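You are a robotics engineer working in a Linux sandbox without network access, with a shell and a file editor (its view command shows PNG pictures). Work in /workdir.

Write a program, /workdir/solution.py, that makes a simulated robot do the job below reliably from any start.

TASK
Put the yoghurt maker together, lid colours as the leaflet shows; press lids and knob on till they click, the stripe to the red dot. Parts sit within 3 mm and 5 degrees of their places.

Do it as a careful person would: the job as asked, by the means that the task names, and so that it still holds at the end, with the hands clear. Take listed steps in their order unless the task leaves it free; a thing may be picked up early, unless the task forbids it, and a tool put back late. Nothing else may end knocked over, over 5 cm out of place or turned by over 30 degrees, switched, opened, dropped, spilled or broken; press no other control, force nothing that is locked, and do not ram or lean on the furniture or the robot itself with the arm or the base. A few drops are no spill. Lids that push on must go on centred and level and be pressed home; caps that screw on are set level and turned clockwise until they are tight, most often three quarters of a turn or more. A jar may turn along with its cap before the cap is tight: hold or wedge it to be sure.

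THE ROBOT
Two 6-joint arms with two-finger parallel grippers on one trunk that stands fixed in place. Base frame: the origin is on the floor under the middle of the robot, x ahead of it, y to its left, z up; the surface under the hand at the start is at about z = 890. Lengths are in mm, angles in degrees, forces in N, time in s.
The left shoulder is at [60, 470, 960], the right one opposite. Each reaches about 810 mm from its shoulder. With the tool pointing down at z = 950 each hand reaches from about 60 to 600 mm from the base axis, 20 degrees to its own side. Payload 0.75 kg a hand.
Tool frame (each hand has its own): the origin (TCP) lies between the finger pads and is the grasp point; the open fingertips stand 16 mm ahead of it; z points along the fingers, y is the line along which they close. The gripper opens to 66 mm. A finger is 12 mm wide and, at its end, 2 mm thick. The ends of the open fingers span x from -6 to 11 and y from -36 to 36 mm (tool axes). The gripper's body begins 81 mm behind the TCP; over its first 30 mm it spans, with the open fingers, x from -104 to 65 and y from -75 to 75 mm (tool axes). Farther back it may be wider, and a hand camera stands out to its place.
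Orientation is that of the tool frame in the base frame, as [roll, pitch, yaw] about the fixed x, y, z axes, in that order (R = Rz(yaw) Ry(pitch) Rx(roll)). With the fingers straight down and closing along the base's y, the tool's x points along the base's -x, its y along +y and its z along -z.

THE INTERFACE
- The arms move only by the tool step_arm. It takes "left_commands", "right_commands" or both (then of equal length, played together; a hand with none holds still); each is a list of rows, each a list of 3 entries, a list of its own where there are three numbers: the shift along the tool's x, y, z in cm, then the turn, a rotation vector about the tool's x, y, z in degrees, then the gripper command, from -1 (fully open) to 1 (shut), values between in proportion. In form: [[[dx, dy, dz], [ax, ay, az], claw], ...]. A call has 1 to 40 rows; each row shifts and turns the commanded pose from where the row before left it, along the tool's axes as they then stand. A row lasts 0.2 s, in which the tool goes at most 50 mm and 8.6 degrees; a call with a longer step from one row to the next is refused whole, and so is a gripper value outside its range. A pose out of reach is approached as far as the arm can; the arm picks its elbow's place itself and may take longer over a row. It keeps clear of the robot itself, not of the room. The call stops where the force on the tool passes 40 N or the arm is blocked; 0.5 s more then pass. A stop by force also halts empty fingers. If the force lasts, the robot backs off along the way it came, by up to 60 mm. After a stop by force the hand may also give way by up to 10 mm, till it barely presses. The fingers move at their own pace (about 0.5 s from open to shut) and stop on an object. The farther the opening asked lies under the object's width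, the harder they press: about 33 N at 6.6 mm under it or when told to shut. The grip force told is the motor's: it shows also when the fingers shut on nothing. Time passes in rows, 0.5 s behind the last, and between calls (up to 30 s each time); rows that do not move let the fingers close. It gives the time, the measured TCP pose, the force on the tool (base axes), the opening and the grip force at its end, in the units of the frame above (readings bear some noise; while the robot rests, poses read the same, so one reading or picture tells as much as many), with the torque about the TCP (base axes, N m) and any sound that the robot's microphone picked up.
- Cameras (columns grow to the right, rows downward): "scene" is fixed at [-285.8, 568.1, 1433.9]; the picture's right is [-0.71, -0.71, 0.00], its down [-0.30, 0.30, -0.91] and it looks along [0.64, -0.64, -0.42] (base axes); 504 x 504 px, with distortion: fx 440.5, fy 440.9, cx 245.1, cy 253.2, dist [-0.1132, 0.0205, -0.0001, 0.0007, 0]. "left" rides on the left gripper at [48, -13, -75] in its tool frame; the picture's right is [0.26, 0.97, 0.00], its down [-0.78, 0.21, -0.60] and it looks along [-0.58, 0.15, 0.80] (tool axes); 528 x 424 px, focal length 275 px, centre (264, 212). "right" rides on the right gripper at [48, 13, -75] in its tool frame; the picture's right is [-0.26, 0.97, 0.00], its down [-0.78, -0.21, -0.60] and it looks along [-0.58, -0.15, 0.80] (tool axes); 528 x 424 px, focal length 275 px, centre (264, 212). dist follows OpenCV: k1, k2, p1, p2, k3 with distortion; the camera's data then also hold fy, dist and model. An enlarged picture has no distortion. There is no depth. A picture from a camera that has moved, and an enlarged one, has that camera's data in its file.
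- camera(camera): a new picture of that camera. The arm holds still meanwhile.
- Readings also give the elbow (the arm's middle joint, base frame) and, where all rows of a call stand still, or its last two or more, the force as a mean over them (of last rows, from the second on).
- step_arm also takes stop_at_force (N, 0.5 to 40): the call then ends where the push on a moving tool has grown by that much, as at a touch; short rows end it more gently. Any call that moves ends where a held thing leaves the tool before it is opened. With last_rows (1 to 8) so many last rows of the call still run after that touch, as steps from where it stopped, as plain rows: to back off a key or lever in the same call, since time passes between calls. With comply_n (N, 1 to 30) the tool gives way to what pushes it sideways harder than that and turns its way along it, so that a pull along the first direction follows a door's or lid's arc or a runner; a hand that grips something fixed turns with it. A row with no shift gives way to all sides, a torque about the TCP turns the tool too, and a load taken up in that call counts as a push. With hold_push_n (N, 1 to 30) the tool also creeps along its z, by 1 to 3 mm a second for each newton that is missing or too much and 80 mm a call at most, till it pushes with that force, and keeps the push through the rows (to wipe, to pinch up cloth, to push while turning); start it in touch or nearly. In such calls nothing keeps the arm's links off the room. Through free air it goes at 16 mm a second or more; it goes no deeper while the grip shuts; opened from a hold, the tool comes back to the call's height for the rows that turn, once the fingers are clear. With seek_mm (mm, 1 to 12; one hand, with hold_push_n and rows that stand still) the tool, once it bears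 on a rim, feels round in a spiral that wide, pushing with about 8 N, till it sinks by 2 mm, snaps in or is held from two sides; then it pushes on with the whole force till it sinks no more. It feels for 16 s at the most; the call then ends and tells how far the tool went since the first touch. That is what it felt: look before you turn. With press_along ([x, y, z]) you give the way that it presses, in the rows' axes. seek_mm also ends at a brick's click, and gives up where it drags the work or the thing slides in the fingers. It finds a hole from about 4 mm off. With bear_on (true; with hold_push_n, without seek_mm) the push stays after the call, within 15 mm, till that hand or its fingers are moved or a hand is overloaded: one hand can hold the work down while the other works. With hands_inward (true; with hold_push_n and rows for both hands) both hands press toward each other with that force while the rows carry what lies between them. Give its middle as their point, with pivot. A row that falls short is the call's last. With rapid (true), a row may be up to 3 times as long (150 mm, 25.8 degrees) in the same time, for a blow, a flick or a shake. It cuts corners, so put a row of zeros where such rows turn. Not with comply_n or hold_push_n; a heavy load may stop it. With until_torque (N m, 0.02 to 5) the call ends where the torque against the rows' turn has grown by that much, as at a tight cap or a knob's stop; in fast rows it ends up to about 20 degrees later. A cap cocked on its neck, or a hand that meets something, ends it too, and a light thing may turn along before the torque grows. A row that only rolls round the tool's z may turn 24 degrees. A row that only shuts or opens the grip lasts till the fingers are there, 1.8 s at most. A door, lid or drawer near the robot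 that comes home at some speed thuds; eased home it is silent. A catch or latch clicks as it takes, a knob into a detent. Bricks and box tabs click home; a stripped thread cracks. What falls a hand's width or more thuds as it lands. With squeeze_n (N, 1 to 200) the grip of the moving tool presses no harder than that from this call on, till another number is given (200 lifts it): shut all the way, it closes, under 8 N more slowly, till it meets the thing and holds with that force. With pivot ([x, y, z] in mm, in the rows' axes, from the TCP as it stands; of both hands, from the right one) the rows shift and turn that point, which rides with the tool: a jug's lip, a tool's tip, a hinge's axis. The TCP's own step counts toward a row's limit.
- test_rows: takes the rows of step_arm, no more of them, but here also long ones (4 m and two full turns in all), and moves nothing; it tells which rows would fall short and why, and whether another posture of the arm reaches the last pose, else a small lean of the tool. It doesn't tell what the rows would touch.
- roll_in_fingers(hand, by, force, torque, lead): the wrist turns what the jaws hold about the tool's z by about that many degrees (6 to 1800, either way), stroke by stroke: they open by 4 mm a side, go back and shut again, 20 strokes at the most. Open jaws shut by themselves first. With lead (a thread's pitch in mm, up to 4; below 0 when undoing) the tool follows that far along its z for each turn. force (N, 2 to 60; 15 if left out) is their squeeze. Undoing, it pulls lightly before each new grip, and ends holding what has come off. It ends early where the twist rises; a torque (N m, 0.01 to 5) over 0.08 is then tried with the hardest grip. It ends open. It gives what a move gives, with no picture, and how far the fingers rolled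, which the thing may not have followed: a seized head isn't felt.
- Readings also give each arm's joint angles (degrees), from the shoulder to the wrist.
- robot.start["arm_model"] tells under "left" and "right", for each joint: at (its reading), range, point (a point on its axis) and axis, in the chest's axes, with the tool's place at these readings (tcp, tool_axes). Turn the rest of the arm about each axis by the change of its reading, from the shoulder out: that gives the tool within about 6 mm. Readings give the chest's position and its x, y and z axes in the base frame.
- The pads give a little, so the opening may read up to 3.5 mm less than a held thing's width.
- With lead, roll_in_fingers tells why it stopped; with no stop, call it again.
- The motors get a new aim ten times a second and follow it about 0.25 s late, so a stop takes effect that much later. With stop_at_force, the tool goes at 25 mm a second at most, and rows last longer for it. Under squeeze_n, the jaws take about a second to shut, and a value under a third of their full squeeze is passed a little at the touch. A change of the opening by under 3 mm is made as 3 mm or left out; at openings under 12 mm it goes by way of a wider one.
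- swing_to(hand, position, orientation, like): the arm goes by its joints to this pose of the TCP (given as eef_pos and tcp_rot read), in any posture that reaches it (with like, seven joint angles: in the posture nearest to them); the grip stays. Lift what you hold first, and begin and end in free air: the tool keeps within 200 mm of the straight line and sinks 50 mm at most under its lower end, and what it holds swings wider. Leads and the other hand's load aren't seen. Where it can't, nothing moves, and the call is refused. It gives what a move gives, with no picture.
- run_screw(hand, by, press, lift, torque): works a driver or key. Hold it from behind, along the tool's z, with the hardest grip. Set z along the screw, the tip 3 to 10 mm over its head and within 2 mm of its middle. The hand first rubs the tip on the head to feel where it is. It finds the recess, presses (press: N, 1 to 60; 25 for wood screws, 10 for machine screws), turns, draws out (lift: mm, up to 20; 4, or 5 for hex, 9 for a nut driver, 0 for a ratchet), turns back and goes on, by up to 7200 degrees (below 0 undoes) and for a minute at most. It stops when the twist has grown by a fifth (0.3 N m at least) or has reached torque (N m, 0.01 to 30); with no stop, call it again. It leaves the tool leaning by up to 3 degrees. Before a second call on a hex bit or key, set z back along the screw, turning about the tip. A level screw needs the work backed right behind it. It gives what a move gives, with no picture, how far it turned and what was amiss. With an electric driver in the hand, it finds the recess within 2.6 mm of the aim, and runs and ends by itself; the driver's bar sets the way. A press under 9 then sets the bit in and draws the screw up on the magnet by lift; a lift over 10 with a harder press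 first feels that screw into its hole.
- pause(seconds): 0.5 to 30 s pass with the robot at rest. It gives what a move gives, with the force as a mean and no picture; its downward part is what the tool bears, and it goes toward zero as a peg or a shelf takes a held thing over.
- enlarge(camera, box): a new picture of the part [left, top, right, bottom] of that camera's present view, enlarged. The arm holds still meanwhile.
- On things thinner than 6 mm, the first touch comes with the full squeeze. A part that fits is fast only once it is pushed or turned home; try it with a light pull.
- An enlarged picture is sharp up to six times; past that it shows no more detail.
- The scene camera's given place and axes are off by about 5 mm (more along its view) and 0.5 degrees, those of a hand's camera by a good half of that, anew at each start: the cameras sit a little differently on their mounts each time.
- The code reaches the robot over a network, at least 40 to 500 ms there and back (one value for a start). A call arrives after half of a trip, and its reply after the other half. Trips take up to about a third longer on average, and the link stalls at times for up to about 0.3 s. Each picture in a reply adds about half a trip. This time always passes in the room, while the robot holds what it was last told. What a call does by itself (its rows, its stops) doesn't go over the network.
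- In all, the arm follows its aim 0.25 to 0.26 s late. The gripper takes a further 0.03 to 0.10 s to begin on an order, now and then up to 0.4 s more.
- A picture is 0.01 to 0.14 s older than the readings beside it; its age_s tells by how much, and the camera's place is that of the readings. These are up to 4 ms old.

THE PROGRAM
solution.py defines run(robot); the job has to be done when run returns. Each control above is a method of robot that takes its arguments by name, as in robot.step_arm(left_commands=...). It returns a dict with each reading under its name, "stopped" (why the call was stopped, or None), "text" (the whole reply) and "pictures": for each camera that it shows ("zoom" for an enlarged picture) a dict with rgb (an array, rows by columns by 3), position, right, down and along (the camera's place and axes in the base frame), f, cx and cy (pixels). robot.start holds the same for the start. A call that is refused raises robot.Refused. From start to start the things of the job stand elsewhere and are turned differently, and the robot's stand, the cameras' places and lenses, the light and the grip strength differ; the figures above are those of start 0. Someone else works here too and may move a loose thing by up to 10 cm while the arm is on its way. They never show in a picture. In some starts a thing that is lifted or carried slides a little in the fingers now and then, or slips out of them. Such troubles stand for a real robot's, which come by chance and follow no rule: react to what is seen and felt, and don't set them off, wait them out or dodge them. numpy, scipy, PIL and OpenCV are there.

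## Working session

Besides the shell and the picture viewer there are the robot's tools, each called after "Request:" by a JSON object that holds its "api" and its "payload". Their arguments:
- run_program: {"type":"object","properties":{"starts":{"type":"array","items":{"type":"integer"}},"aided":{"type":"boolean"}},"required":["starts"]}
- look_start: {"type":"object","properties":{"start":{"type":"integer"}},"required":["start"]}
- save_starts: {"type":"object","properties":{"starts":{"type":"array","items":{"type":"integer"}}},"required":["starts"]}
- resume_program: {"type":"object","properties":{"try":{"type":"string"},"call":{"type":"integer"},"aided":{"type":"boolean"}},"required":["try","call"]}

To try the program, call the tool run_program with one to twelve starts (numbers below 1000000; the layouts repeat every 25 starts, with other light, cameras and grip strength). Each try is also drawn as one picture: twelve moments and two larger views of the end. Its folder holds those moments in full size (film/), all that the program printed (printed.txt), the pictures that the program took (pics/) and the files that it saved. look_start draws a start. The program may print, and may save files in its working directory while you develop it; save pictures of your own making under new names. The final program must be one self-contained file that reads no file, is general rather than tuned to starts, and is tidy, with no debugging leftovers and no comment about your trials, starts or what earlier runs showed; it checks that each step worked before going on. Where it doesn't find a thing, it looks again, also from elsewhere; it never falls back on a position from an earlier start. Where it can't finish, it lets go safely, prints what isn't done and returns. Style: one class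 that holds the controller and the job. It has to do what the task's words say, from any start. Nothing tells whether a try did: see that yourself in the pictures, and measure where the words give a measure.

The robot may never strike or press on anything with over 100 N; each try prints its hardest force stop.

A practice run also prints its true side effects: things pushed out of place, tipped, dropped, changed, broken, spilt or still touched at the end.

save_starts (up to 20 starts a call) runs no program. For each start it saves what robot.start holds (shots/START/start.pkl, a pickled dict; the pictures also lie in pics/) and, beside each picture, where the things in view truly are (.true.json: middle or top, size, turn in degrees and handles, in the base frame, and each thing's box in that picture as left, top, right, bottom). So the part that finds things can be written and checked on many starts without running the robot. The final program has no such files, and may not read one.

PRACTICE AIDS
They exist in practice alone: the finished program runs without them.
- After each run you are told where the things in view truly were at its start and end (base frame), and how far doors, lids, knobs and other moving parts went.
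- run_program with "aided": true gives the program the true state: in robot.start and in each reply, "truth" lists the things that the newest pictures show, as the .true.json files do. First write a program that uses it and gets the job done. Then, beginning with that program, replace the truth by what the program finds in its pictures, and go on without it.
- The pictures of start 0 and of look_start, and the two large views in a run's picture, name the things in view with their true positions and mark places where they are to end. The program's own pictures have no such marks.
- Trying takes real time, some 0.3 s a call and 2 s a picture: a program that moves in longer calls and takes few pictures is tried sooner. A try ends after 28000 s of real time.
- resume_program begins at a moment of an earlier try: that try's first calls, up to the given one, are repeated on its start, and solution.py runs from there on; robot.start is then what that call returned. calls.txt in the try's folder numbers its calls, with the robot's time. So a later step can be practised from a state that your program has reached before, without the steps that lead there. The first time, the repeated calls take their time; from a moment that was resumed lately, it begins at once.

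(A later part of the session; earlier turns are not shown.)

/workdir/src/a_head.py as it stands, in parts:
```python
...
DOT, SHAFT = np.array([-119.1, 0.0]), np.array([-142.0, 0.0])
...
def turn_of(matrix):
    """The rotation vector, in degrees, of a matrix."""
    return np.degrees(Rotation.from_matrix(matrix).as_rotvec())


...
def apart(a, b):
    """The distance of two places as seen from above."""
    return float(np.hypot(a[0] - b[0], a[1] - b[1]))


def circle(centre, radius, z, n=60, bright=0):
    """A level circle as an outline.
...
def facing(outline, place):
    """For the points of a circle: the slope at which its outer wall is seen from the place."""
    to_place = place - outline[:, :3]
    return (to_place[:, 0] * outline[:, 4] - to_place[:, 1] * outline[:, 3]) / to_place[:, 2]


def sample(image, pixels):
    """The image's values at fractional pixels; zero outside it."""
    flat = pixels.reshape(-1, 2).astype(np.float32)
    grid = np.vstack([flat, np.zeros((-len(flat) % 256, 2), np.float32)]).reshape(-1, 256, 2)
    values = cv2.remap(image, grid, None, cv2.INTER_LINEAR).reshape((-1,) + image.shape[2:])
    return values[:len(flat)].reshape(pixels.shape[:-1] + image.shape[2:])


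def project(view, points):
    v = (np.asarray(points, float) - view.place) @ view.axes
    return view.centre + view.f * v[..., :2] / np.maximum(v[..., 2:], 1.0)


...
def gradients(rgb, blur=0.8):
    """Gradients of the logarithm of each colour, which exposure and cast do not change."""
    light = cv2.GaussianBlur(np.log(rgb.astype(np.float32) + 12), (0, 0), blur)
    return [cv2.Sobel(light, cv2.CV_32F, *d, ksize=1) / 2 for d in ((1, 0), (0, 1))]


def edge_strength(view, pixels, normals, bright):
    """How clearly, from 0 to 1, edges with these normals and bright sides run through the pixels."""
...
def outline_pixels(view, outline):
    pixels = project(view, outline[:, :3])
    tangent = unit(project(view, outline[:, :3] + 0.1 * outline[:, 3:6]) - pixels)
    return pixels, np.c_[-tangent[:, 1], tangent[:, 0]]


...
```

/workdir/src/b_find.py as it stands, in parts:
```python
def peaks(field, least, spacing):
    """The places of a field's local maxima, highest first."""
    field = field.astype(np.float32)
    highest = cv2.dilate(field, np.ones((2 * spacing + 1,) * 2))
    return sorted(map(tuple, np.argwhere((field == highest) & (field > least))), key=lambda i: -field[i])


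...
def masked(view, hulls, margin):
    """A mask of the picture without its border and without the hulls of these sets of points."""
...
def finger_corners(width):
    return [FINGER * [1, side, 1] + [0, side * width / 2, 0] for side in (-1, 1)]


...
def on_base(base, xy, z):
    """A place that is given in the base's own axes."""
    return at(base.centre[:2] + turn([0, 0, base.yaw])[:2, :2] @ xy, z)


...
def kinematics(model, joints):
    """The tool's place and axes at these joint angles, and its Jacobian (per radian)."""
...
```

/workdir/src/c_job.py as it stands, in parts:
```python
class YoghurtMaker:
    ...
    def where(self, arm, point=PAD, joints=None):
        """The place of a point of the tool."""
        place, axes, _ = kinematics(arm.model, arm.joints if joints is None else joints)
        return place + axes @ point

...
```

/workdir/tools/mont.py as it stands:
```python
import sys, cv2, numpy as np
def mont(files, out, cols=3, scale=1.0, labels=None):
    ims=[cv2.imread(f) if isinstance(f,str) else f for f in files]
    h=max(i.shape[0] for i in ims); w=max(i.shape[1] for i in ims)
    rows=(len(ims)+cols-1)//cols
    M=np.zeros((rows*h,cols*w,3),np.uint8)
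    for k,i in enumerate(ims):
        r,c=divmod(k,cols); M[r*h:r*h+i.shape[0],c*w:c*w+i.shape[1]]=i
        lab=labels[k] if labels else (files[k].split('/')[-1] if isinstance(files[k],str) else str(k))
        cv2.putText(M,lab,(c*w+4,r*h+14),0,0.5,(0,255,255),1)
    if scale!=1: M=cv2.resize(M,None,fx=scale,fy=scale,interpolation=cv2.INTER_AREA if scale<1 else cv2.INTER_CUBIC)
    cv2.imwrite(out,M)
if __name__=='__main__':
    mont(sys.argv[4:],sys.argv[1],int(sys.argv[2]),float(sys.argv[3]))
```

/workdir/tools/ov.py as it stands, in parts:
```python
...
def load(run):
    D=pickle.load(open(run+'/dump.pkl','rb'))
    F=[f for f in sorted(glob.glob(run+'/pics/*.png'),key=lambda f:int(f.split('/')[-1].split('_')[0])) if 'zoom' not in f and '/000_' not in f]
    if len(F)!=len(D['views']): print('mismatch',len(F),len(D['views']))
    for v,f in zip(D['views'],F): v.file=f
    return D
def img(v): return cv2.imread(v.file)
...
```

View /workdir/view/a.png

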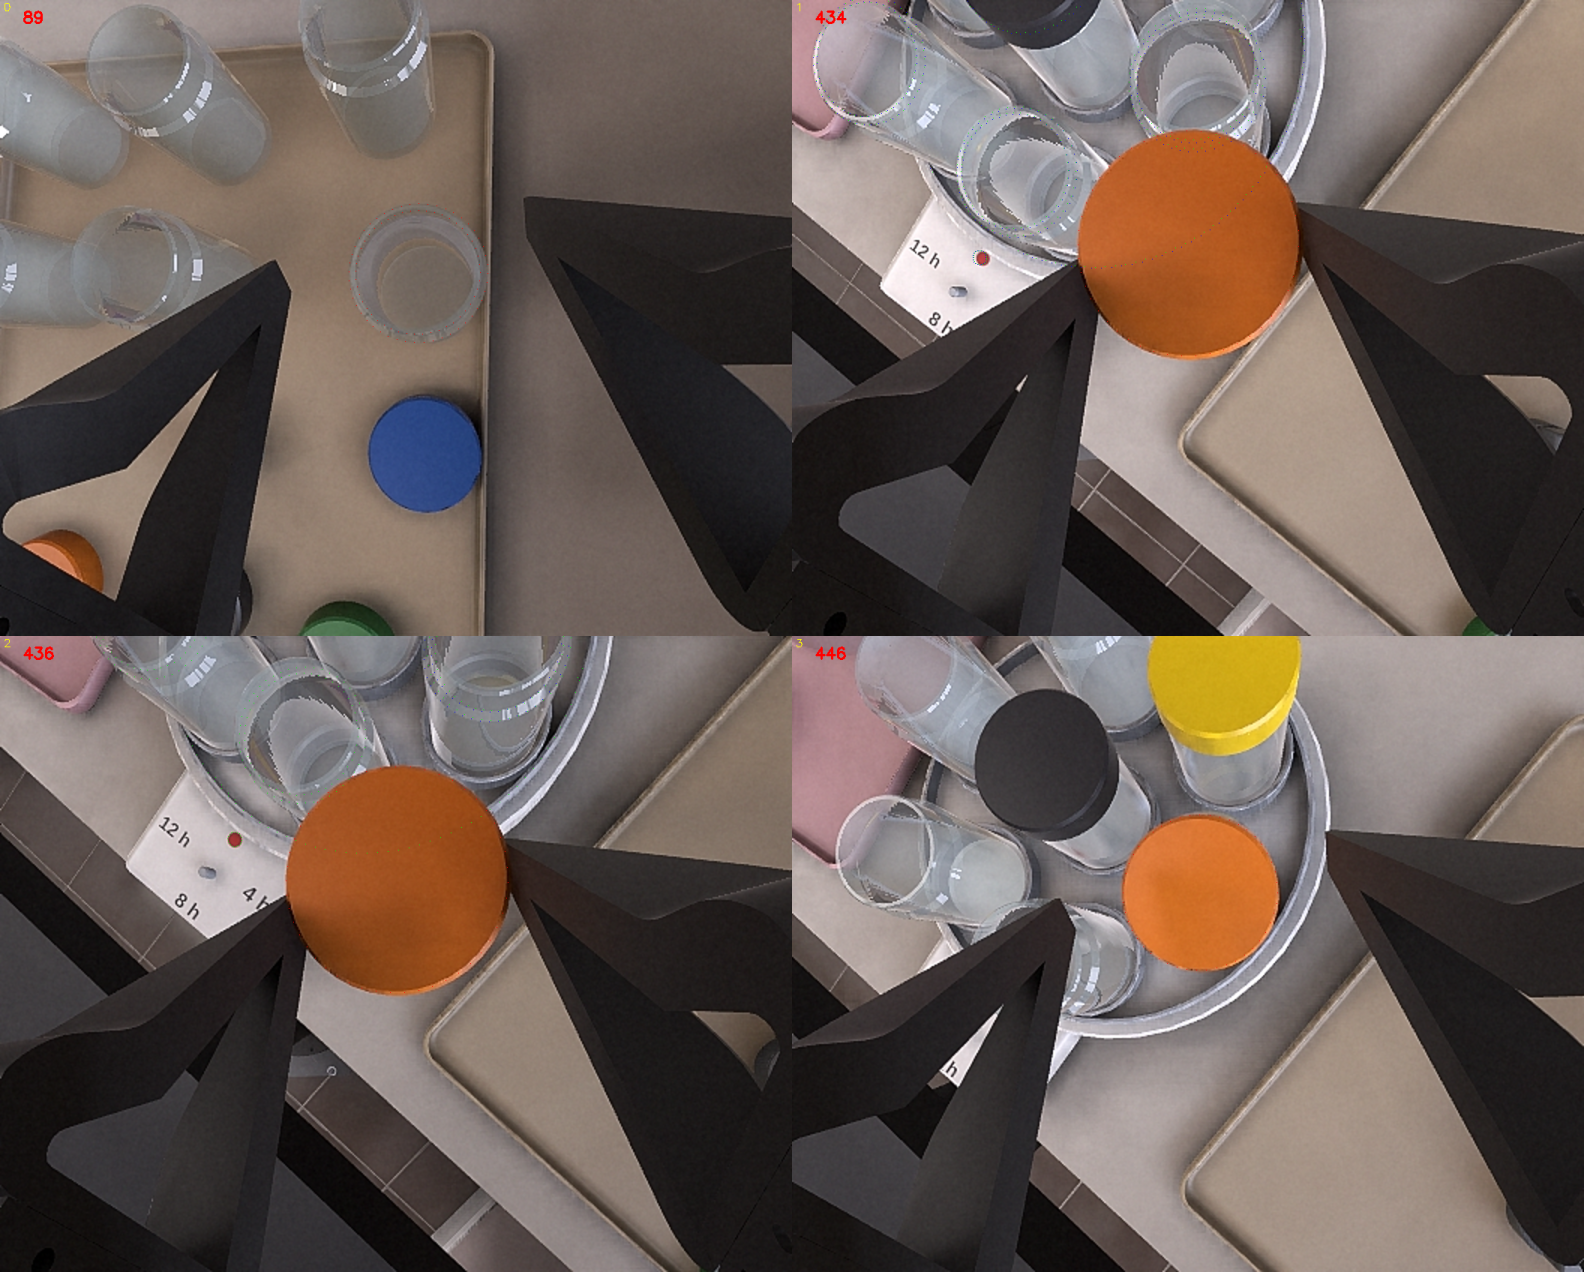

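```bash
cd /workdir; cat > tools/mv.py <<'E'
import sys,pickle,numpy as np
np.set_printoptions(linewidth=250,suppress=True,precision=2)
M=[m for r in sys.argv[1:] for m in pickle.load(open(r+'/dump.pkl','rb'))['moves']]
for m in M:
    w=m['goal']-m['q0']
    if not m['free'] and np.abs(np.delete(w,1)).max()<1e-6 and w[1]>0:
        print(m['call'],m['side'][0],'w%.1f'%w[1],'dq',m['q']-m['goal'],'aim-q0',m['aim']-m['goal'],'dp',m['p']-m['pg'],'held' if m['held'] else '')
E
python3 tools/mv.py runs/015_start0 | head -50
```

```text
16 r w1.7 dq [-0.02 -0.09  0.07  0.18 -0.41 -0.29] aim-q0 [ 0.01  0.24  0.03  0.1  -0.52 -0.07] dp [0.91 0.63 1.44] 
17 r w0.1 dq [-0.02  0.09 -0.31 -0.26  0.32  0.6 ] aim-q0 [ 0.03  0.24 -0.03 -0.08 -0.11  0.23] dp [ 0.55 -0.52  0.39] 
72 r w3.8 dq [ 0.09 -0.01  0.14  0.21 -0.11 -0.33] aim-q0 [ 0.08  0.53  0.28  0.12 -0.09 -0.16] dp [-0.75  0.73 -0.5 ] 
81 r w1.7 dq [ 0.01 -0.39 -0.15 -0.04  0.2  -0.19] aim-q0 [ 0.11  0.13  0.21  0.2  -0.13 -0.26] dp [-0.15 -0.07  4.64] held
82 r w0.5 dq [ 0.01 -0.12  0.07 -0.15 -0.24  0.06] aim-q0 [ 0.11  0.13  0.35  0.25 -0.33 -0.07] dp [ 0.6  -0.02  1.1 ] held
145 r w3.6 dq [-0.   -0.06  0.41  0.03 -0.21 -0.18] aim-q0 [ 0.2   0.47  0.43 -0.52 -0.21  0.26] dp [-1.56 -0.09 -1.86] 
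157 r w1.3 dq [-0.1  -0.3  -0.01 -0.08 -0.1   0.09] aim-q0 [-0.17  0.18  0.14  0.3  -0.12  0.01] dp [ 1.14 -0.84  3.69] held
158 r w0.3 dq [ 0.02 -0.26 -0.05 -0.01 -0.01  0.03] aim-q0 [-0.07  0.18  0.15  0.38 -0.01 -0.08] dp [-0.07  0.24  3.39] held
192 r w3.3 dq [ 0.17  0.03  0.11 -0.32 -0.1   0.43] aim-q0 [ 0.21  0.52  0.17 -0.41 -0.1   0.31] dp [-0.58  0.64 -1.01] 
202 r w1.6 dq [-0.08 -0.56  0.27  0.03 -0.09 -0.08] aim-q0 [-0.13  0.07  0.15  0.7   0.01 -0.36] dp [ 0.12 -1.12  4.52] held
203 r w0.4 dq [ 0.02 -0.26 -0.24 -0.12  0.16  0.18] aim-q0 [-0.05  0.07 -0.12  0.67  0.11 -0.28] dp [0.22 0.09 4.2 ] held
213 r w3.3 dq [-0.11  0.16 -0.15  0.63 -0.01 -0.61] aim-q0 [-0.14  0.3  -0.25  0.17 -0.01 -0.22] dp [ 0.8   0.57 -0.07] 
227 r w2.1 dq [-0.09 -0.16  0.32 -0.16 -0.32 -0.17] aim-q0 [ 0.06  0.05  0.48  0.42 -0.17 -0.24] dp [ 0.69 -1.36 -0.03] held
239 r w3.1 dq [-0.06  0.18  0.11 -0.12  0.03  0.02] aim-q0 [-0.17  0.18  0.48 -0.41  0.01  0.14] dp [-0.5  -0.98 -2.71] 
247 r w1.8 dq [-0.07 -0.12  0.25  0.02 -0.4  -0.16] aim-q0 [-0.15  0.04  0.5   0.6  -0.15 -0.18] dp [ 0.81 -0.48  0.21] held
258 r w3.2 dq [-0.02  0.07 -0.47 -0.18 -0.31  0.31] aim-q0 [-0.06  0.15 -0.44 -0.66 -0.2   0.49] dp [ 3.09 -0.84  3.12] 
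259 r w0.3 dq [ 0.02 -0.05 -0.05 -0.02 -0.11  0.  ] aim-q0 [-0.03  0.15  0.03 -0.48  0.11  0.18] dp [0.58 0.1  1.1 ] 
268 r w2.0 dq [ 0.05 -0.51  0.13  0.26 -0.33 -0.03] aim-q0 [ 0.18 -0.02  0.67  0.38 -0.41 -0.02] dp [-0.28  0.9   4.75] held
269 r w0.5 dq [ 0.06 -0.5   0.07 -0.33 -0.18  0.61] aim-q0 [ 0.13 -0.02  0.54  0.13 -0.07  0.01] dp [ 0.21 -0.33  4.34] held
299 r w3.3 dq [-0.11  0.18  0.25  0.18  0.07 -0.23] aim-q0 [-0.16  0.12  0.55 -0.21  0.22  0.19] dp [-1.09 -1.04 -3.48] 
313 r w2.2 dq [-0.05 -0.1   0.23  0.16 -0.27 -0.05] aim-q0 [-0.04  0.03  0.35  0.34  0.23  0.02] dp [-0.01 -0.34 -0.15] held
328 r w3.4 dq [ 0.17  0.13  0.11  0.08 -0.1   0.21] aim-q0 [ 0.21 -0.05  0.25 -1.42  0.51  1.56] dp [-0.82  0.78 -1.23] 
346 r w1.1 dq [ 0.04 -0.26  0.45 -0.09 -0.15  0.01] aim-q0 [-0.14 -0.17  0.51  0.33  0.25 -0.04] dp [-1.14 -0.87 -0.35] held
355 r w1.3 dq [-0.15 -0.49  0.36  0.17 -0.25 -0.23] aim-q0 [-0.22 -0.14  0.61  0.29  0.07  0.02] dp [ 0.17 -1.43  3.05] 
369 l w2.6 dq [ 0.04 -0.11  0.32  0.27 -0.25 -0.56] aim-q0 [ 0.11  0.44  0.43  1.08 -0.32 -0.72] dp [-0.99  0.43 -0.59] 
384 l w1.4 dq [ 0.02 -0.18  0.08 -0.11 -0.26 -0.1 ] aim-q0 [-0.12  0.2  -0.23  0.89 -0.32 -0.22] dp [ 0.36 -0.2   1.77] held
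385 l w0.2 dq [ 0.01 -0.1  -0.07 -0.01  0.    0.02] aim-q0 [-0.15  0.2  -0.31  1.   -0.06 -0.12] dp [ 0.03 -0.21  1.57] held
398 r w1.6 dq [-0.07  0.19 -0.03 -0.08 -0.04  0.02] aim-q0 [-0.08 -0.1   0.43  0.21  0.09  0.22] dp [ 0.92 -0.32 -1.61] 
408 r w1.0 dq [-0.13 -0.2   0.23  0.21 -0.28 -0.36] aim-q0 [-0.12 -0.28  0.92  0.24 -0.21 -0.03] dp [ 0.47 -0.7   1.06] held
409 r w0.1 dq [ 0.01 -0.06  0.07 -0.09 -0.03  0.13] aim-q0 [ 0.01 -0.28  0.69  0.03  0.06  0.33] dp [-0.05 -0.26  0.15] held
416 r w1.3 dq [ 0.03 -0.39  0.03  0.02 -0.02  0.07] aim-q0 [ 0.28 -0.17  0.31  0.11  0.29  0.13] dp [-0.49  0.1   4.05] 
429 r w2.7 dq [-0.17  0.2  -0.05 -0.3   0.   -0.22] aim-q0 [ 0.08 -0.31  0.33 -1.76  0.53  1.87] dp [ 0.72 -1.26 -1.18] 
441 r w1.1 dq [-0.1  -0.48  0.35  0.24 -0.2  -0.55] aim-q0 [-0.08 -0.28  0.4   0.13  0.4   0.02] dp [-0.66 -1.01  2.48] held
442 r w0.3 dq [-0.01 -0.28  0.02  0.01 -0.   -0.02] aim-q0 [ 0.02 -0.28  0.04 -0.11  0.6   0.57] dp [-0.15 -0.2   2.49] held
451 r w1.3 dq [-0.17 -0.47  0.17  0.28  0.05  0.11] aim-q0 [-0.06 -0.03  0.22  0.02  0.58  0.39] dp [-0.36 -1.36  3.28] 
462 r w1.5 dq [-0.12 -0.52  0.21  0.06 -0.42 -0.22] aim-q0 [-0.16  0.01  0.34 -0.03 -0.01  0.13] dp [ 0.8  -0.91  4.23] 
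474 r w1.3 dq [ 0.02 -0.41  0.07 -0.14 -0.14  0.08] aim-q0 [ 0.18 -0.03  0.24 -0.03  0.33  0.13] dp [-0.06 -0.31  3.56] 
486 r w1.6 dq [ 0.09 -0.58  0.27 -0.05 -0.19 -0.07] aim-q0 [ 0.29 -0.29  0.98  0.01 -0.08  0.19] dp [-1.2  -0.12  3.87] 
497 r w1.7 dq [ 0.07 -0.17 -0.14  0.   -0.2  -0.04] aim-q0 [ 0.29  0.55 -0.47  0.18 -0.06 -0.16] dp [0.44 1.07 3.01] 
```

```bash
cd /workdir; cat > tools/t1.py <<'E'
import sys; sys.path.insert(0,'tools')
from ov import *
D=load('runs/015_start0')
ims=[]
for v in D['views']:
    if v.call in (67,69,89,141,234,279,86,162,207,273,317,434) or v.call in(326,327,328,329,330,331):
        for p,s,pl,ax in v.fits:
            if len(p)==96:
                w=Record(**{**vars(v),'place':pl,'axes':ax}); q=project(w,p); c=q.mean(0); r=np.ptp(q,axis=0).max()*0.7
                M=np.array([[r/150,0,c[0]-r],[0,r/150,c[1]-r]])
                im=cv2.warpAffine(img(v),M,(300,300),flags=cv2.INTER_CUBIC|cv2.WARP_INVERSE_MAP)
                for x in q[::2]: cv2.circle(im,tuple(((x-c+r)*150/r).round().astype(int)),1,(0,0,255),-1)
                cv2.putText(im,'%d %.2f'%(v.call,s),(30,20),0,0.6,(0,0,255),2); ims.append(im)
mont(ims,'view/a.png',5,1)
E
python3 tools/t1.py
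```

```text
(no output)
```

View /workdir/view/a.png

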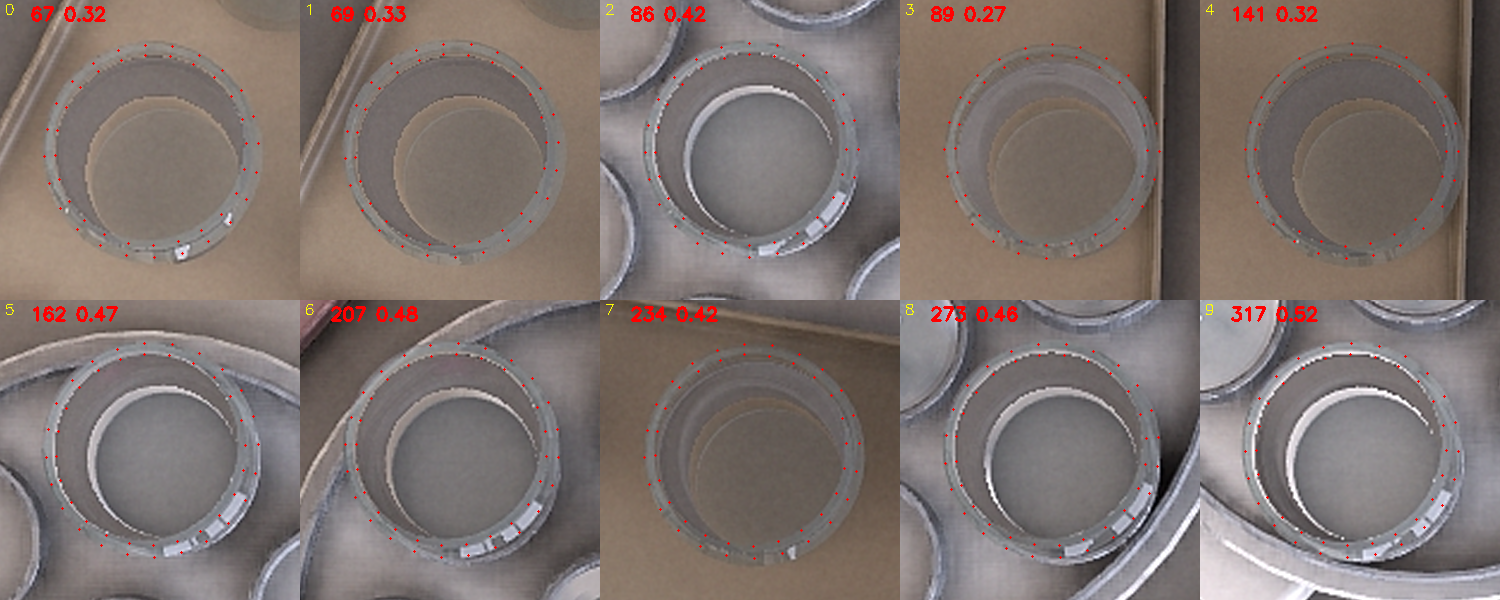

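```bash
cd /workdir; cat > tools/t2.py <<'E'
import sys; sys.path.insert(0,'tools')
from ov import *
np.set_printoptions(linewidth=250,suppress=True,precision=2)
D=load('runs/015_start0'); arm=D['arms'][0]
M={m['call']:m for m in D['moves']}
E=[]
for v in D['views']:
    m=M.get(v.call-1)
    if m and v.side=='right' and v.call>30:
        q=v.readings+arm.offsets; p0,a0,_=kinematics(arm.model,m['q']); p1,a1,_=kinematics(arm.model,q)
        E.append(np.r_[m['q']-q,p0-p1,turn_of(a0@a1.T)])
E=np.array(E); print(E[:12]); print(E.mean(0)); print(E.std(0))
E
python3 tools/t2.py; cat runs/015_start0/pics/089_right.json; ls runs; grep -h "joint" runs/01[0-4]*/printed.txt | head -5
```

```text
[[ 0.    0.08 -0.12  0.   -0.04  0.05  0.56  0.27  0.48  0.06 -0.05 -0.05]
 [-0.01  0.    0.05  0.1  -0.1  -0.05  0.17  0.19 -0.13  0.07 -0.06  0.01]
 [ 0.01  0.04 -0.04 -0.01 -0.07  0.05  0.41  0.01  0.15  0.02 -0.07 -0.05]
 [-0.   -0.01  0.   -0.05 -0.08  0.09  0.26 -0.08  0.17  0.03 -0.06 -0.09]
 [-0.01 -0.04  0.16  0.14 -0.25 -0.09  0.12  0.11 -0.19  0.11 -0.11 -0.01]
 [ 0.02  0.03 -0.06  0.02 -0.05  0.03  0.3   0.24  0.28  0.05 -0.07 -0.01]
 [ 0.04  0.04 -0.07 -0.06 -0.12  0.13  0.53  0.35  0.36  0.06 -0.11 -0.07]
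 [ 0.03 -0.02 -0.03  0.01 -0.08  0.04  0.24  0.31  0.49  0.06 -0.1  -0.02]
 [ 0.   -0.01 -0.   -0.01 -0.06  0.03  0.18  0.09  0.19  0.05 -0.05 -0.04]
 [-0.02  0.02 -0.04  0.01 -0.06  0.    0.37  0.06  0.14  0.06 -0.04 -0.03]
 [-0.03  0.03 -0.09  0.13  0.01 -0.13  0.43 -0.03  0.49  0.04 -0.08  0.03]
 [-0.07  0.07 -0.13  0.07 -0.01 -0.02  0.54  0.02  0.65  0.08 -0.05 -0.04]]
[-0.01  0.01 -0.01  0.05 -0.09 -0.02  0.3   0.13  0.19  0.06 -0.07 -0.02]
[0.03 0.04 0.07 0.09 0.06 0.1  0.17 0.18 0.19 0.03 0.03 0.05]
{"position": [458.2, -287.2, 1070.7], "right": [0.4224, -0.892, -0.1605], "down": [-0.9038, -0.4279, -0.0002], "along": [-0.0685, 0.1453, -0.9871], "f": 274.6, "cx": 264.0, "cy": 212.0, "age_s": 0.094}002_start1
004_start0
005_start0
006_start0
007_start0
008_start0
009_start1
009_start10
009_start5
009_start8
010_start11
010_start12
010_start14
010_start16
010_start17
010_start18
010_start2
010_start7
011_start0
012_start0
013_start0
014_start0
015_start0
left_joint angles: [0.1, -3.1, 0.0, 83.6, -0.1, 100.1, 0.1]
right_joint angles: [36.6, 37.8, 0.0, 62.9, 9.8, 45.3, 162.9]
right joints allow a turn about the tool's z of: [10.0, -330.0]
['clock: 23.3', 'right_eef_pos: [487.6, -68.2, 939.7]', 'right_tcp_rot: [179.9, -35.7, 45.7]', 'right_ft_force: [1.3, 1.5, -0.2]', 'right_mean force: [1.58, 0.98, 0.22]', 'right_moment: [-0.05, -0.09, 0.03]', 'right_grip_width: 65.9', 'right_gripper_force: 0.0', 'right_joint angles: [42.6, 26.6, 0.0, 82.9, 2.9, 35.0, 175.0]', 'right_elbow: [197.9, -342.9, 1202.0]', 'right hand out of reach, approached as far as the arm can: row 1 (row 1: joint 6 at its end (1 is at the shoulder); short by 0.0 mm and 3.0 degrees)', "right joints allow a turn about the tool's z of: [0.0, -350.0]"] {'stopped': None, 'clock': 23.3, 'right hand out of reach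, approached as far as the arm can': 'row 1 (row 1: joint 6 at its end (1 is at the shoulder); short by 0.0 mm and 3.0 degrees)', "right joints allow a turn about the tool's z of": [0.0, -350.0], 'truth': [{'name': 'yoghurt maker base', 'centre': [464.0, -55.0, 913.0], 'size': [228.0, 288.0, 46.0], 'yaw': -97.0, 'tilt': 0, 'foot_top_z': [890.0, 936.0]}, {'name': 'yoghurt jar', 'centre': [625.0, -265.0, 928.0], 'size': [50.0, 50.0, 68.0], 'yaw': -90.0, 'tilt': 0, 'foot_top_z': [894.0, 962.0]}, {'name': 'yoghurt jar', 'centre': [625.0, -350.0, 928.0], 'size': [50.0, 50.0, 68.0], 'yaw': -90.0, 'tilt': 0, 'foot_top_z': [894.0, 962.0]}, {'name': 'yoghurt jar', 'centre': [637.0, -437.0, 928.0], 'size': [50.0, 50.0, 68.0], 'yaw': -36.0, 'tilt': 0, 'foot_top_z': [894.0, 962.0]}, {'name': 'yoghurt jar', 'centre': [545.0, -265.0, 928.0], 'size': [50.0, 50.0, 68.0], 'yaw': -90.0, 'tilt': 0, 'foot_top_z': [894.0, 962.0]}, {'name': 'yoghurt jar', 'centre': [545.0, -350.0, 928.0], 'size': [50.0, 50.0, 68.0], 'yaw': -90.0, 'tilt': 0, 'foot_top_z': [894.0, 962.0]}, {'name': 'yoghurt jar', 'centre': [544.0, -460.0, 928.0], 'size': [50.0, 50.0, 68.0], 'yaw': -179.0, 'tilt': 0, 'foot_top_z': [894.0, 962.0]}, {'name': 'yoghurt jar', 'centre': [465.0, -265.0, 928.0], 'size': [50.0, 50.0, 68.0], 'yaw': -90.0, 'tilt': 0, 'foot_top_z': [894.0, 962.0]}, {'name': 'yoghurt maker cover', 'centre': [552.0, 242.0, 948.0], 'size': [220.0, 220.0, 109.0], 'yaw': -85.0, 'tilt': 0, 'foot_top_z': [894.0, 1003.0]}, {'name': 'red jar lid', 'centre': [374.0, 316.0, 900.0], 'size': [52.0, 52.0, 13.0], 'yaw': -85.0, 'tilt': 0, 'foot_top_z': [894.0, 907.0]}, {'name': 'orange jar lid', 'centre': [385.0, -265.0, 900.0], 'size': [52.0, 52.0, 13.0], 'yaw': -90.0, 'tilt': 0, 'foot_top_z': [894.0, 907.0]}, {'name': 'yellow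 jar lid', 'centre': [391.0, 136.0, 900.0], 'size': [52.0, 52.0, 13.0], 'yaw': -85.0, 'tilt': 0, 'foot_top_z': [894.0, 907.0]}, {'name': 'green jar lid', 'centre': [366.0, -426.0, 900.0], 'size': [52.0, 52.0, 13.0], 'yaw': 35.0, 'tilt': 0, 'foot_top_z': [894.0, 907.0]}, {'name': 'blue jar lid', 'centre': [468.0, -461.0, 900.0], 'size': [52.0, 52.0, 13.0], 'yaw': 67.0, 'tilt': 0, 'foot_top_z': [894.0, 907.0]}, {'name': 'purple jar lid', 'centre': [392.0, 218.0, 900.0], 'size': [52.0, 52.0, 13.0], 'yaw': -113.0, 'tilt': 0, 'foot_top_z': [894.0, 907.0]}, {'name': 'black jar lid', 'centre': [385.0, -350.0, 900.0], 'size': [52.0, 52.0, 13.0], 'yaw': -90.0, 'tilt': 0, 'foot_top_z': [894.0, 907.0]}], 'pictures': {}}
['clock: 24.2', 'right_eef_pos: [486.2, -67.0, 939.4]', 'right_tcp_rot: [179.9, -35.7, 45.5]', 'right_ft_force: [15.0, 9.3, 4.7]', 'right_moment: [-0.15, 0.44, 0.04]', 'right_grip_width: 65.6', 'right_gripper_force: 0.0', 'right_joint angles: [42.9, 26.5, 0.0, 83.0, 2.4, 34.8, 175.9]', 'right_elbow: [197.0, -342.0, 1202.1]', 'right hand out of reach, approached as far as the arm can: row 1 (row 1: joint 6 at its end (1 is at the shoulder); short by 19.0 mm and 1.0 degrees)', "right joints allow a turn about the tool's z of: [0.0, -350.0]"] {'stopped': None, 'clock': 24.2, 'right hand out of reach, approached as far as the arm can': 'row 1 (row 1: joint 6 at its end (1 is at the shoulder); short by 19.0 mm and 1.0 degrees)', "right joints allow a turn about the tool's z of": [0.0, -350.0], 'truth': [{'name': 'yoghurt maker base', 'centre': [464.0, -55.0, 913.0], 'size': [228.0, 288.0, 46.0], 'yaw': -97.0, 'tilt': 0, 'foot_top_z': [890.0, 936.0]}, {'name': 'yoghurt jar', 'centre': [625.0, -265.0, 928.0], 'size': [50.0, 50.0, 68.0], 'yaw': -90.0, 'tilt': 0, 'foot_top_z':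 [894.0, 962.0]}, {'name': 'yoghurt jar', 'centre': [625.0, -350.0, 928.0], 'size': [50.0, 50.0, 68.0], 'yaw': -90.0, 'tilt': 0, 'foot_top_z': [894.0, 962.0]}, {'name': 'yoghurt jar', 'centre': [637.0, -437.0, 928.0], 'size': [50.0, 50.0, 68.0], 'yaw': -36.0, 'tilt': 0, 'foot_top_z': [894.0, 962.0]}, {'name': 'yoghurt jar', 'centre': [545.0, -265.0, 928.0], 'size': [50.0, 50.0, 68.0], 'yaw': -90.0, 'tilt': 0, 'foot_top_z': [894.0, 962.0]}, {'name': 'yoghurt jar', 'centre': [545.0, -350.0, 928.0], 'size': [50.0, 50.0, 68.0], 'yaw': -90.0, 'tilt': 0, 'foot_top_z': [894.0, 962.0]}, {'name': 'yoghurt jar', 'centre': [544.0, -460.0, 928.0], 'size': [50.0, 50.0, 68.0], 'yaw': -179.0, 'tilt': 0, 'foot_top_z': [894.0, 962.0]}, {'name': 'yoghurt jar', 'centre': [465.0, -265.0, 928.0], 'size': [50.0, 50.0, 68.0], 'yaw': -90.0, 'tilt': 0, 'foot_top_z': [894.0, 962.0]}, {'name': 'yoghurt maker cover', 'centre': [552.0, 242.0, 948.0], 'size': [220.0, 220.0, 109.0], 'yaw': -85.0, 'tilt': 0, 'foot_top_z': [894.0, 1003.0]}, {'name': 'red jar lid', 'centre': [374.0, 316.0, 900.0], 'size': [52.0, 52.0, 13.0], 'yaw': -85.0, 'tilt': 0, 'foot_top_z': [894.0, 907.0]}, {'name': 'orange jar lid', 'centre': [385.0, -265.0, 900.0], 'size': [52.0, 52.0, 13.0], 'yaw': -90.0, 'tilt': 0, 'foot_top_z': [894.0, 907.0]}, {'name': 'yellow jar lid', 'centre': [391.0, 136.0, 900.0], 'size': [52.0, 52.0, 13.0], 'yaw': -85.0, 'tilt': 0, 'foot_top_z': [894.0, 907.0]}, {'name': 'green jar lid', 'centre': [366.0, -426.0, 900.0], 'size': [52.0, 52.0, 13.0], 'yaw': 35.0, 'tilt': 0, 'foot_top_z': [894.0, 907.0]}, {'name': 'blue jar lid', 'centre': [468.0, -461.0, 900.0], 'size': [52.0, 52.0, 13.0], 'yaw': 67.0, 'tilt': 0, 'foot_top_z': [894.0, 907.0]}, {'name': 'purple jar lid', 'centre': [392.0, 218.0, 900.0], 'size':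 [52.0, 52.0, 13.0], 'yaw': -113.0, 'tilt': 0, 'foot_top_z': [894.0, 907.0]}, {'name': 'black jar lid', 'centre': [385.0, -350.0, 900.0], 'size': [52.0, 52.0, 13.0], 'yaw': -90.0, 'tilt': 0, 'foot_top_z': [894.0, 907.0]}], 'pictures': {}}
```

```bash
cd /workdir; cat > tools/t3.py <<'E'
import sys; sys.path.insert(0,'tools')
from ov import *
np.set_printoptions(linewidth=250,suppress=True,precision=2)
D=load(sys.argv[1]); arm=D['arms'][0]
R=[]
for m in D['moves']:
    if m['side']=='right' and m['free']:
        w=m['goal']-m['q0']; lag=m['aim']-m['q']; big=np.abs(w)>1.5
        R.append((m['call'],np.where(big&(w>0),lag,np.nan),np.where(big&(w<0),lag,np.nan)))
import warnings; warnings.simplefilter('ignore')
for a in range(0,520,50):
    S=[r for r in R if a<=r[0]<a+50]
    if S: print(a,len(S),'fwd',np.nanmedian([r[1] for r in S],0),'sd',np.nanstd([r[1] for r in S],0),'back',np.nanmedian([r[2] for r in S],0),'sd',np.nanstd([r[2] for r in S],0))
E
python3 tools/t3.py runs/015_start0
```

```text
0 14 fwd [0.22 0.24 0.5  0.31 0.09 0.23] sd [0.08 0.15 0.44 0.38 0.27 0.19] back [-0.04 -1.28 -0.47  0.05 -0.71 -0.32] sd [0.19 0.65 0.37 0.19 0.27 0.28]
50 24 fwd [ 0.13  0.37  0.44 -0.08  0.1   0.2 ] sd [0.24 0.24 0.1  0.4  0.19 0.18] back [ 0.13 -1.04 -0.51 -0.04 -0.46 -0.02] sd [0.25 0.39 0.31 0.36 0.2  0.58]
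100 27 fwd [-0.03  0.49  0.19 -0.17  0.25  0.33] sd [0.26 0.18 0.2  0.51 0.22 0.54] back [ 0.05 -1.3  -0.78 -0.44 -0.23  0.21] sd [0.24 0.44 0.15 0.7  0.24 0.34]
150 28 fwd [0.28 0.27 0.07 0.13 0.09 0.27] sd [0.2  0.37 0.36 0.43 0.34 0.41] back [-0.05 -1.36 -0.61 -0.37 -0.41 -0.05] sd [0.25 0.85 0.49 0.34 0.08 0.34]
200 26 fwd [0.06 0.16 0.44 0.46 0.28 0.31] sd [0.12 0.21 0.16 0.28 0.32 0.24] back [-0.14 -1.88 -0.42 -0.46 -0.18 -0.15] sd [0.06 0.35 0.41 0.18 0.16 0.44]
250 24 fwd [-0.    0.19  0.6   0.32  0.27  0.22] sd [0.11 0.27 0.36 0.57 0.35 0.22] back [-0.1  -1.99 -0.44 -0.31 -0.13 -0.19] sd [0.2  0.75 0.46 0.28 0.27 0.39]
300 29 fwd [0.18 0.05 0.34 0.12 0.54 0.47] sd [0.1  0.17 0.34 1.18 0.36 0.72] back [ 0.07 -1.64 -0.81 -0.81  0.15  0.  ] sd [0.17 0.45 0.33 0.71 0.31 1.12]
350 9 fwd [ 0.12 -0.09  0.31   nan  0.36   nan] sd [0.   0.07 0.    nan 0.    nan] back [ 0.26 -1.1  -0.24 -0.74 -0.12   nan] sd [ 0.  0.  0.  0.  0. nan]
400 24 fwd [ 0.19 -0.07  0.46 -0.32  0.41  1.73] sd [0.02 0.2  0.33 0.82 0.42 0.96] back [-0.09 -1.71 -0.44 -1.93  0.15  0.2 ] sd [0.03 0.3  0.32 0.59 0.33 0.96]
450 16 fwd [  nan -0.09  0.36   nan  0.66  0.41] sd [ nan 0.1  0.28  nan 0.45 0.01] back [  nan   nan -0.57   nan -0.09  0.46] sd [ nan  nan 0.24  nan 0.17 0.44]
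```

```bash
cd /workdir; cat > solution.py <<'E'
import numpy as np
def run(robot):
    def go(row,n,label):
        for i in range(n): r=robot.step_arm(right_commands=[row]*40)
        print(label,r['right_eef_pos'],r['right_tcp_rot'],r['right_joint angles'])
    go([[0,0,0],[0,0,0],-1],1,'rest')
    go([[0,0.04,0],[0,0,0],-1],1,'y 16')
    go([[0,0.004,0],[0,0,0],-1],5,'y 8 in 0.004')
    go([[0,0.0004,0],[0,0,0],-1],25,'y 4 in 0.0004')
    go([[0,0,0],[0,0,0.4],-1],1,'rz 16')
    go([[0,0,0],[0,0,0.04],-1],3,'rz 4.8 in 0.04')
    go([[0,0,0],[0,0,0.004],-1],15,'rz 2.4 in 0.004')
E
```

```text
(no output)
```

Request:
{"api": "run_program", "payload": {"starts": [0], "aided": true}}

```text
start 0: the program ran to its end; ended at 444 s after 51 calls; force stops 0; side effects: none; picture: runs/016_start0/film.png
truly, at the start (base frame, mm): yoghurt maker base middle [533.0, -65.0, 913.0], turned -89.0 degrees; yoghurt jar middle [625.0, -265.0, 928.0], turned -90.0 degrees; yoghurt jar middle [625.0, -350.0, 928.0], turned -90.0 degrees; yoghurt jar middle [637.0, -437.0, 928.0], turned -36.0 degrees; yoghurt jar middle [545.0, -265.0, 928.0], turned -90.0 degrees; yoghurt jar middle [545.0, -350.0, 928.0], turned -90.0 degrees; yoghurt jar middle [544.0, -460.0, 928.0], turned -179.0 degrees; yoghurt jar middle [465.0, -265.0, 928.0], turned -90.0 degrees; yoghurt maker cover middle [552.0, 242.0, 948.0], turned -85.0 degrees; red jar lid middle [374.0, 316.0, 900.0], turned -85.0 degrees; orange jar lid middle [385.0, -265.0, 900.0], turned -90.0 degrees; yellow jar lid middle [391.0, 136.0, 900.0], turned -85.0 degrees; green jar lid middle [366.0, -426.0, 900.0], turned 35.0 degrees; blue jar lid middle [468.0, -461.0, 900.0], turned 67.0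 degrees; purple jar lid middle [392.0, 218.0, 900.0], turned -113.0 degrees; black jar lid middle [385.0, -350.0, 900.0], turned -90.0 degrees
truly, at the end (base frame, mm): yoghurt maker base middle [533.0, -65.0, 913.0], turned -89.0 degrees; yoghurt jar middle [625.0, -265.0, 928.0], turned -90.0 degrees; yoghurt jar middle [625.0, -350.0, 928.0], turned -90.0 degrees; yoghurt jar middle [637.0, -437.0, 928.0], turned -36.0 degrees; yoghurt jar middle [545.0, -265.0, 928.0], turned -90.0 degrees; yoghurt jar middle [545.0, -350.0, 928.0], turned -90.0 degrees; yoghurt jar middle [544.0, -460.0, 928.0], turned -179.0 degrees; yoghurt jar middle [465.0, -265.0, 928.0], turned -90.0 degrees; yoghurt maker cover middle [552.0, 242.0, 948.0], turned -85.0 degrees; red jar lid middle [374.0, 316.0, 900.0], turned -85.0 degrees; orange jar lid middle [385.0, -265.0, 900.0], turned -90.0 degrees; yellow jar lid middle [391.0, 136.0, 900.0], turned -85.0 degrees; green jar lid middle [366.0, -426.0, 900.0], turned 35.0 degrees; blue jar lid middle [468.0, -461.0, 900.0], turned 67.0 degrees; purple jar lid middle [392.0, 218.0, 900.0], turned -113.0 degrees; black jar lid middle [385.0, -350.0, 900.0], turned -90.0 degrees
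rest [343.6, -319.1, 1116.4] [-179.6, -0.3, -179.9] [28.1, -6.0, 0.0, 86.1, -0.2, 100.5, 28.0]
y 16 [342.6, -305.6, 1117.5] [-179.8, -0.2, -179.9] [30.2, -5.1, 0.0, 84.9, 0.0, 100.5, 30.1]
y 8 in 0.004 [343.5, -303.6, 1117.8] [-179.9, -0.2, -179.8] [30.4, -4.8, 0.0, 84.5, 0.0, 100.6, 30.2]
y 4 in 0.0004 [344.1, -303.4, 1116.7] [-179.8, -0.4, -179.9] [30.4, -4.5, 0.0, 84.5, 0.0, 100.6, 30.3]
rz 16 [343.9, -303.3, 1116.5] [-179.6, -0.2, 164.3] [30.5, -4.6, 0.0, 84.5, -0.1, 100.5, 46.2]
rz 4.8 in 0.04 [343.9, -303.1, 1116.7] [-179.6, -0.2, 159.6] [30.5, -4.6, 0.0, 84.5, -0.1, 100.6, 50.8]
rz 2.4 in 0.004 [343.8, -302.6, 1117.6] [-179.7, -0.2, 159.6] [30.5, -4.5, 0.0, 84.3, 0.0, 100.7, 50.9]
```

```bash
cd /workdir; cat > solution.py <<'E'
import numpy as np
def run(robot):
    def show(label,r):
        print(label,r['right_eef_pos'],r['right_tcp_rot'],r['right_joint angles'],[l[:200] for l in r['text'].split('\n') if not l.startswith(('left_','right_','chest','clock'))])
    def probe():
        for row in ([0,0,100],[-100,0,0],[0,100,0]):
            print('  ',robot.test_rows(right_commands=[[row,[0,0,0],-1]])['text'][:160].replace('\n','|'))
    show('start',robot.start) if 'text' in robot.start else 0
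    probe()
    p=robot.start['right_eef_pos']; o=robot.start['right_tcp_rot']
    show('swing same',robot.swing_to(hand='right',position=p,orientation=o,like=robot.start['right_joint angles']))
    probe()
    show('rest',robot.step_arm(right_commands=[[[0,0,0],[0,0,0],-1]]*10))
    show('swing',robot.swing_to(hand='right',position=[600,-400,1150],orientation=[180,-40,180],like=robot.start['right_joint angles']))
    show('rest',robot.step_arm(right_commands=[[[0,0,0],[0,0,0],-1]]*10))
    show('swing back',robot.swing_to(hand='right',position=p,orientation=o,like=robot.start['right_joint angles']))
    probe()
    show('rest',robot.step_arm(right_commands=[[[0,0,0],[0,0,0],-1]]*10))
E
python3 - <<'E'
import pickle,glob
for f in sorted(glob.glob('/workdir/shots/*/start.pkl'))[:8]:
    s=pickle.load(open(f,'rb')); print(s['right_eef_pos'],s['right_tcp_rot'],s['left_eef_pos'],s['left_tcp_rot'])
E
```

```text
[343.6, -318.8, 1116.8] [-179.7, -0.4, -179.9] [396.8, 469.8, 1112.0] [179.9, -0.5, -179.9]
[328.8, -321.4, 1117.3] [-179.7, -0.4, -179.9] [396.8, 469.3, 1113.1] [179.9, -0.6, -180.0]
[288.3, -304.2, 1181.3] [-179.6, -0.3, -179.9] [300.4, 470.5, 1157.3] [179.9, -0.5, 179.9]
[301.8, -289.6, 1157.2] [-179.7, -0.3, -179.9] [300.6, 470.1, 1157.9] [-180.0, -0.4, -180.0]
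[334.4, -251.6, 1116.5] [-179.6, -0.4, -179.9] [396.7, 469.7, 1112.0] [179.9, -0.6, -179.9]
[310.4, -281.2, 1116.9] [-179.6, -0.5, 180.0] [397.1, 469.6, 1112.8] [179.9, -0.6, -179.9]
[283.4, -212.4, 1145.4] [-179.7, -0.4, -179.9] [397.0, 469.6, 1139.1] [179.9, -0.5, -179.9]
[328.2, -259.8, 1116.6] [-179.6, -0.4, 180.0] [396.8, 469.5, 1112.1] [179.9, -0.6, -179.9]
```

Request:
{"api": "run_program", "payload": {"starts": [0], "aided": true}}

```text
start 0: the program crashed; ended at 5 s after 9 calls; force stops 0; side effects: none; picture: runs/017_start0/film.png
truly, at the start (base frame, mm): yoghurt maker base middle [533.0, -65.0, 913.0], turned -89.0 degrees; yoghurt jar middle [625.0, -265.0, 928.0], turned -90.0 degrees; yoghurt jar middle [625.0, -350.0, 928.0], turned -90.0 degrees; yoghurt jar middle [637.0, -437.0, 928.0], turned -36.0 degrees; yoghurt jar middle [545.0, -265.0, 928.0], turned -90.0 degrees; yoghurt jar middle [545.0, -350.0, 928.0], turned -90.0 degrees; yoghurt jar middle [544.0, -460.0, 928.0], turned -179.0 degrees; yoghurt jar middle [465.0, -265.0, 928.0], turned -90.0 degrees; yoghurt maker cover middle [552.0, 242.0, 948.0], turned -85.0 degrees; red jar lid middle [374.0, 316.0, 900.0], turned -85.0 degrees; orange jar lid middle [385.0, -265.0, 900.0], turned -90.0 degrees; yellow jar lid middle [391.0, 136.0, 900.0], turned -85.0 degrees; green jar lid middle [366.0, -426.0, 900.0], turned 35.0 degrees; blue jar lid middle [468.0, -461.0, 900.0], turned 67.0 degrees; purple jar lid middle [392.0, 218.0, 900.0], turned -113.0 degrees; black jar lid middle [385.0, -350.0, 900.0], turned -90.0 degrees
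truly, at the end (base frame, mm): yoghurt maker base middle [533.0, -65.0, 913.0], turned -89.0 degrees; yoghurt jar middle [625.0, -265.0, 928.0], turned -90.0 degrees; yoghurt jar middle [625.0, -350.0, 928.0], turned -90.0 degrees; yoghurt jar middle [637.0, -437.0, 928.0], turned -36.0 degrees; yoghurt jar middle [545.0, -265.0, 928.0], turned -90.0 degrees; yoghurt jar middle [545.0, -350.0, 928.0], turned -90.0 degrees; yoghurt jar middle [544.0, -460.0, 928.0], turned -179.0 degrees; yoghurt jar middle [465.0, -265.0, 928.0], turned -90.0 degrees; yoghurt maker cover middle [552.0, 242.0, 948.0], turned -85.0 degrees; red jar lid middle [374.0, 316.0, 900.0], turned -85.0 degrees; orange jar lid middle [385.0, -265.0, 900.0], turned -90.0 degrees; yellow jar lid middle [391.0, 136.0, 900.0], turned -85.0 degrees; green jar lid middle [366.0, -426.0, 900.0], turned 35.0 degrees; blue jar lid middle [468.0, -461.0, 900.0], turned 67.0 degrees; purple jar lid middle [392.0, 218.0, 900.0], turned -113.0 degrees; black jar lid middle [385.0, -350.0, 900.0], turned -90.0 degrees
start [343.6, -318.8, 1116.8] [-179.7, -0.4, -179.9] [28.1, -6.0, 0.0, 86.0, -0.1, 100.5, 28.0] []
   right hand would fall short: row 1 (row 1: joint 2 at its end (1 is at the shoulder); short by 386.0 mm and 0.0 degrees; no clear posture reaches the last pose 
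   right hand would fall short: row 1 (row 1: joint 5 at its end (1 is at the shoulder); short by 820.0 mm and 0.0 degrees; no clear posture reaches the last pose 
   right hand would fall short: row 1 (row 1: joint 5 at its end (1 is at the shoulder); short by 750.0 mm and 0.0 degrees; no clear posture reaches the last pose 
swing same [343.7, -319.1, 1116.7] [-179.6, -0.4, 180.0] [28.1, -6.0, 0.0, 86.0, -0.2, 100.5, 28.0] []
   right hand would fall short: row 1 (row 1: joint 2 at its end (1 is at the shoulder); short by 391.0 mm and 0.0 degrees; no clear posture reaches the last pose 
   right hand would fall short: row 1 (row 1: joint 5 at its end (1 is at the shoulder); short by 818.0 mm and 0.0 degrees; no clear posture reaches the last pose 
   right hand would fall short: row 1 (row 1: joint 5 at its end (1 is at the shoulder); short by 748.0 mm and 0.0 degrees; no clear posture reaches the last pose 
rest [343.7, -319.2, 1116.2] [-179.5, -0.5, 180.0] [28.1, -6.0, 0.0, 86.1, -0.2, 100.5, 28.0] ["right joints allow a turn about the tool's z of: [140.0, -200.0]"]
Traceback (most recent call last):
  File "solution.py", line 14, in run
    show('swing',robot.swing_to(hand='right',position=[600,-400,1150],orientation=[180,-40,180],like=robot.start['right_joint angles']))
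                 ~~~~~~~~~~~~~~^^^^^^^^^^^^^^^^^^^^^^^^^^^^^^^^^^^^^^^^^^^^^^^^^^^^^^^^^^^^^^^^^^^^^^^^^^^^^^^^^^^^^^^^^^^^^^^^^^^^^^^^
Refused: it found no way there; nothing moved
```

```bash
cd /workdir; cat > tools/t4.py <<'E'
import sys; sys.path.insert(0,'tools')
from ov import *
np.set_printoptions(linewidth=250,suppress=True,precision=2)
D=load('runs/015_start0'); A={a.name:a for a in D['arms']}
V=[]
for v in D['views']:
    if v.call>26 and (v.side=='right' or v.call>45):
        a=A[v.side]; v.rgb=img(v)[...,::-1].copy(); v.gradients=gradients(v.rgb)
        place,axes,_=kinematics(a.model,v.readings+a.offsets)
        v.place,v.axes=place+axes@a.lens[0],axes@a.lens[1]
        v.clear=masked(v,[c@axes.T+place for c in finger_corners(v.width)],4); v.base=a.base
        if apart(v.place,a.base.centre)<220: V.append(v)
print(len(V),A['right'].base,A['left'].base)
rs=np.arange(98,118,0.5); zs=np.arange(886,940,1.0)
out=[]
for side in(1,-1):
  S=np.zeros((len(zs),len(rs),3))
  for i,z in enumerate(zs):
    for j,r in enumerate(rs):
        n=0
        for v in V[::2]:
            o=circle(v.base.centre,r,z,48,1); o=o[(facing(o,v.place)*side>0.05)&(np.linalg.norm(o[:,:2]-on_base(v.base,SHAFT,0)[:2],axis=1)>60)]
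            if not len(o): continue
            px,nr=outline_pixels(v,o); m=sample(v.clear,px); n+=m.sum()
            S[i,j,2]+=(edge_strength(v,px,nr,np.ones(len(o)))*m).sum(); S[i,j,0]+=(edge_strength(v,px,nr,-np.ones(len(o)))*m).sum()
        S[i,j]/=n+1
  for c,name in((2,'+'),(0,'-')):
    print('near' if side>0 else 'far',name,[(rs[j],zs[i],round(S[i,j,c],2)) for i,j in peaks(S[...,c],0.25,3)])
  out.append(cv2.resize((S[::-1]*400).clip(0,255).astype(np.uint8),None,fx=10,fy=10,interpolation=0))
v=[v for v in V if v.call==446][0]
out.append(cv2.resize(img(v),None,fx=1.27,fy=1.27))
mont(out,'view/a.png',3,0.8)
E
python3 tools/t4.py | sed 's/np.float64//g'
```

```text
41 namespace(centre=array([478.73, -59.24, 936.  ]), yaw=(2.3147528035946503)) namespace(centre=array([479.02, -52.91, 936.  ]), yaw=(2.5269737821440543))
near + [((102.5), (934.0), (0.62)), ((111.0), (926.0), (0.59)), ((117.0), (888.0), (0.28)), ((103.0), (886.0), (0.27))]
near - [((114.5), (909.0), (0.66)), ((114.0), (903.0), (0.66)), ((115.5), (932.0), (0.51)), ((105.5), (935.0), (0.43)), ((99.0), (933.0), (0.26))]
far + [((102.5), (934.0), (0.55)), ((111.5), (925.0), (0.41)), ((112.5), (909.0), (0.26))]
far - [((113.5), (926.0), (0.66)), ((100.5), (929.0), (0.28))]
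```

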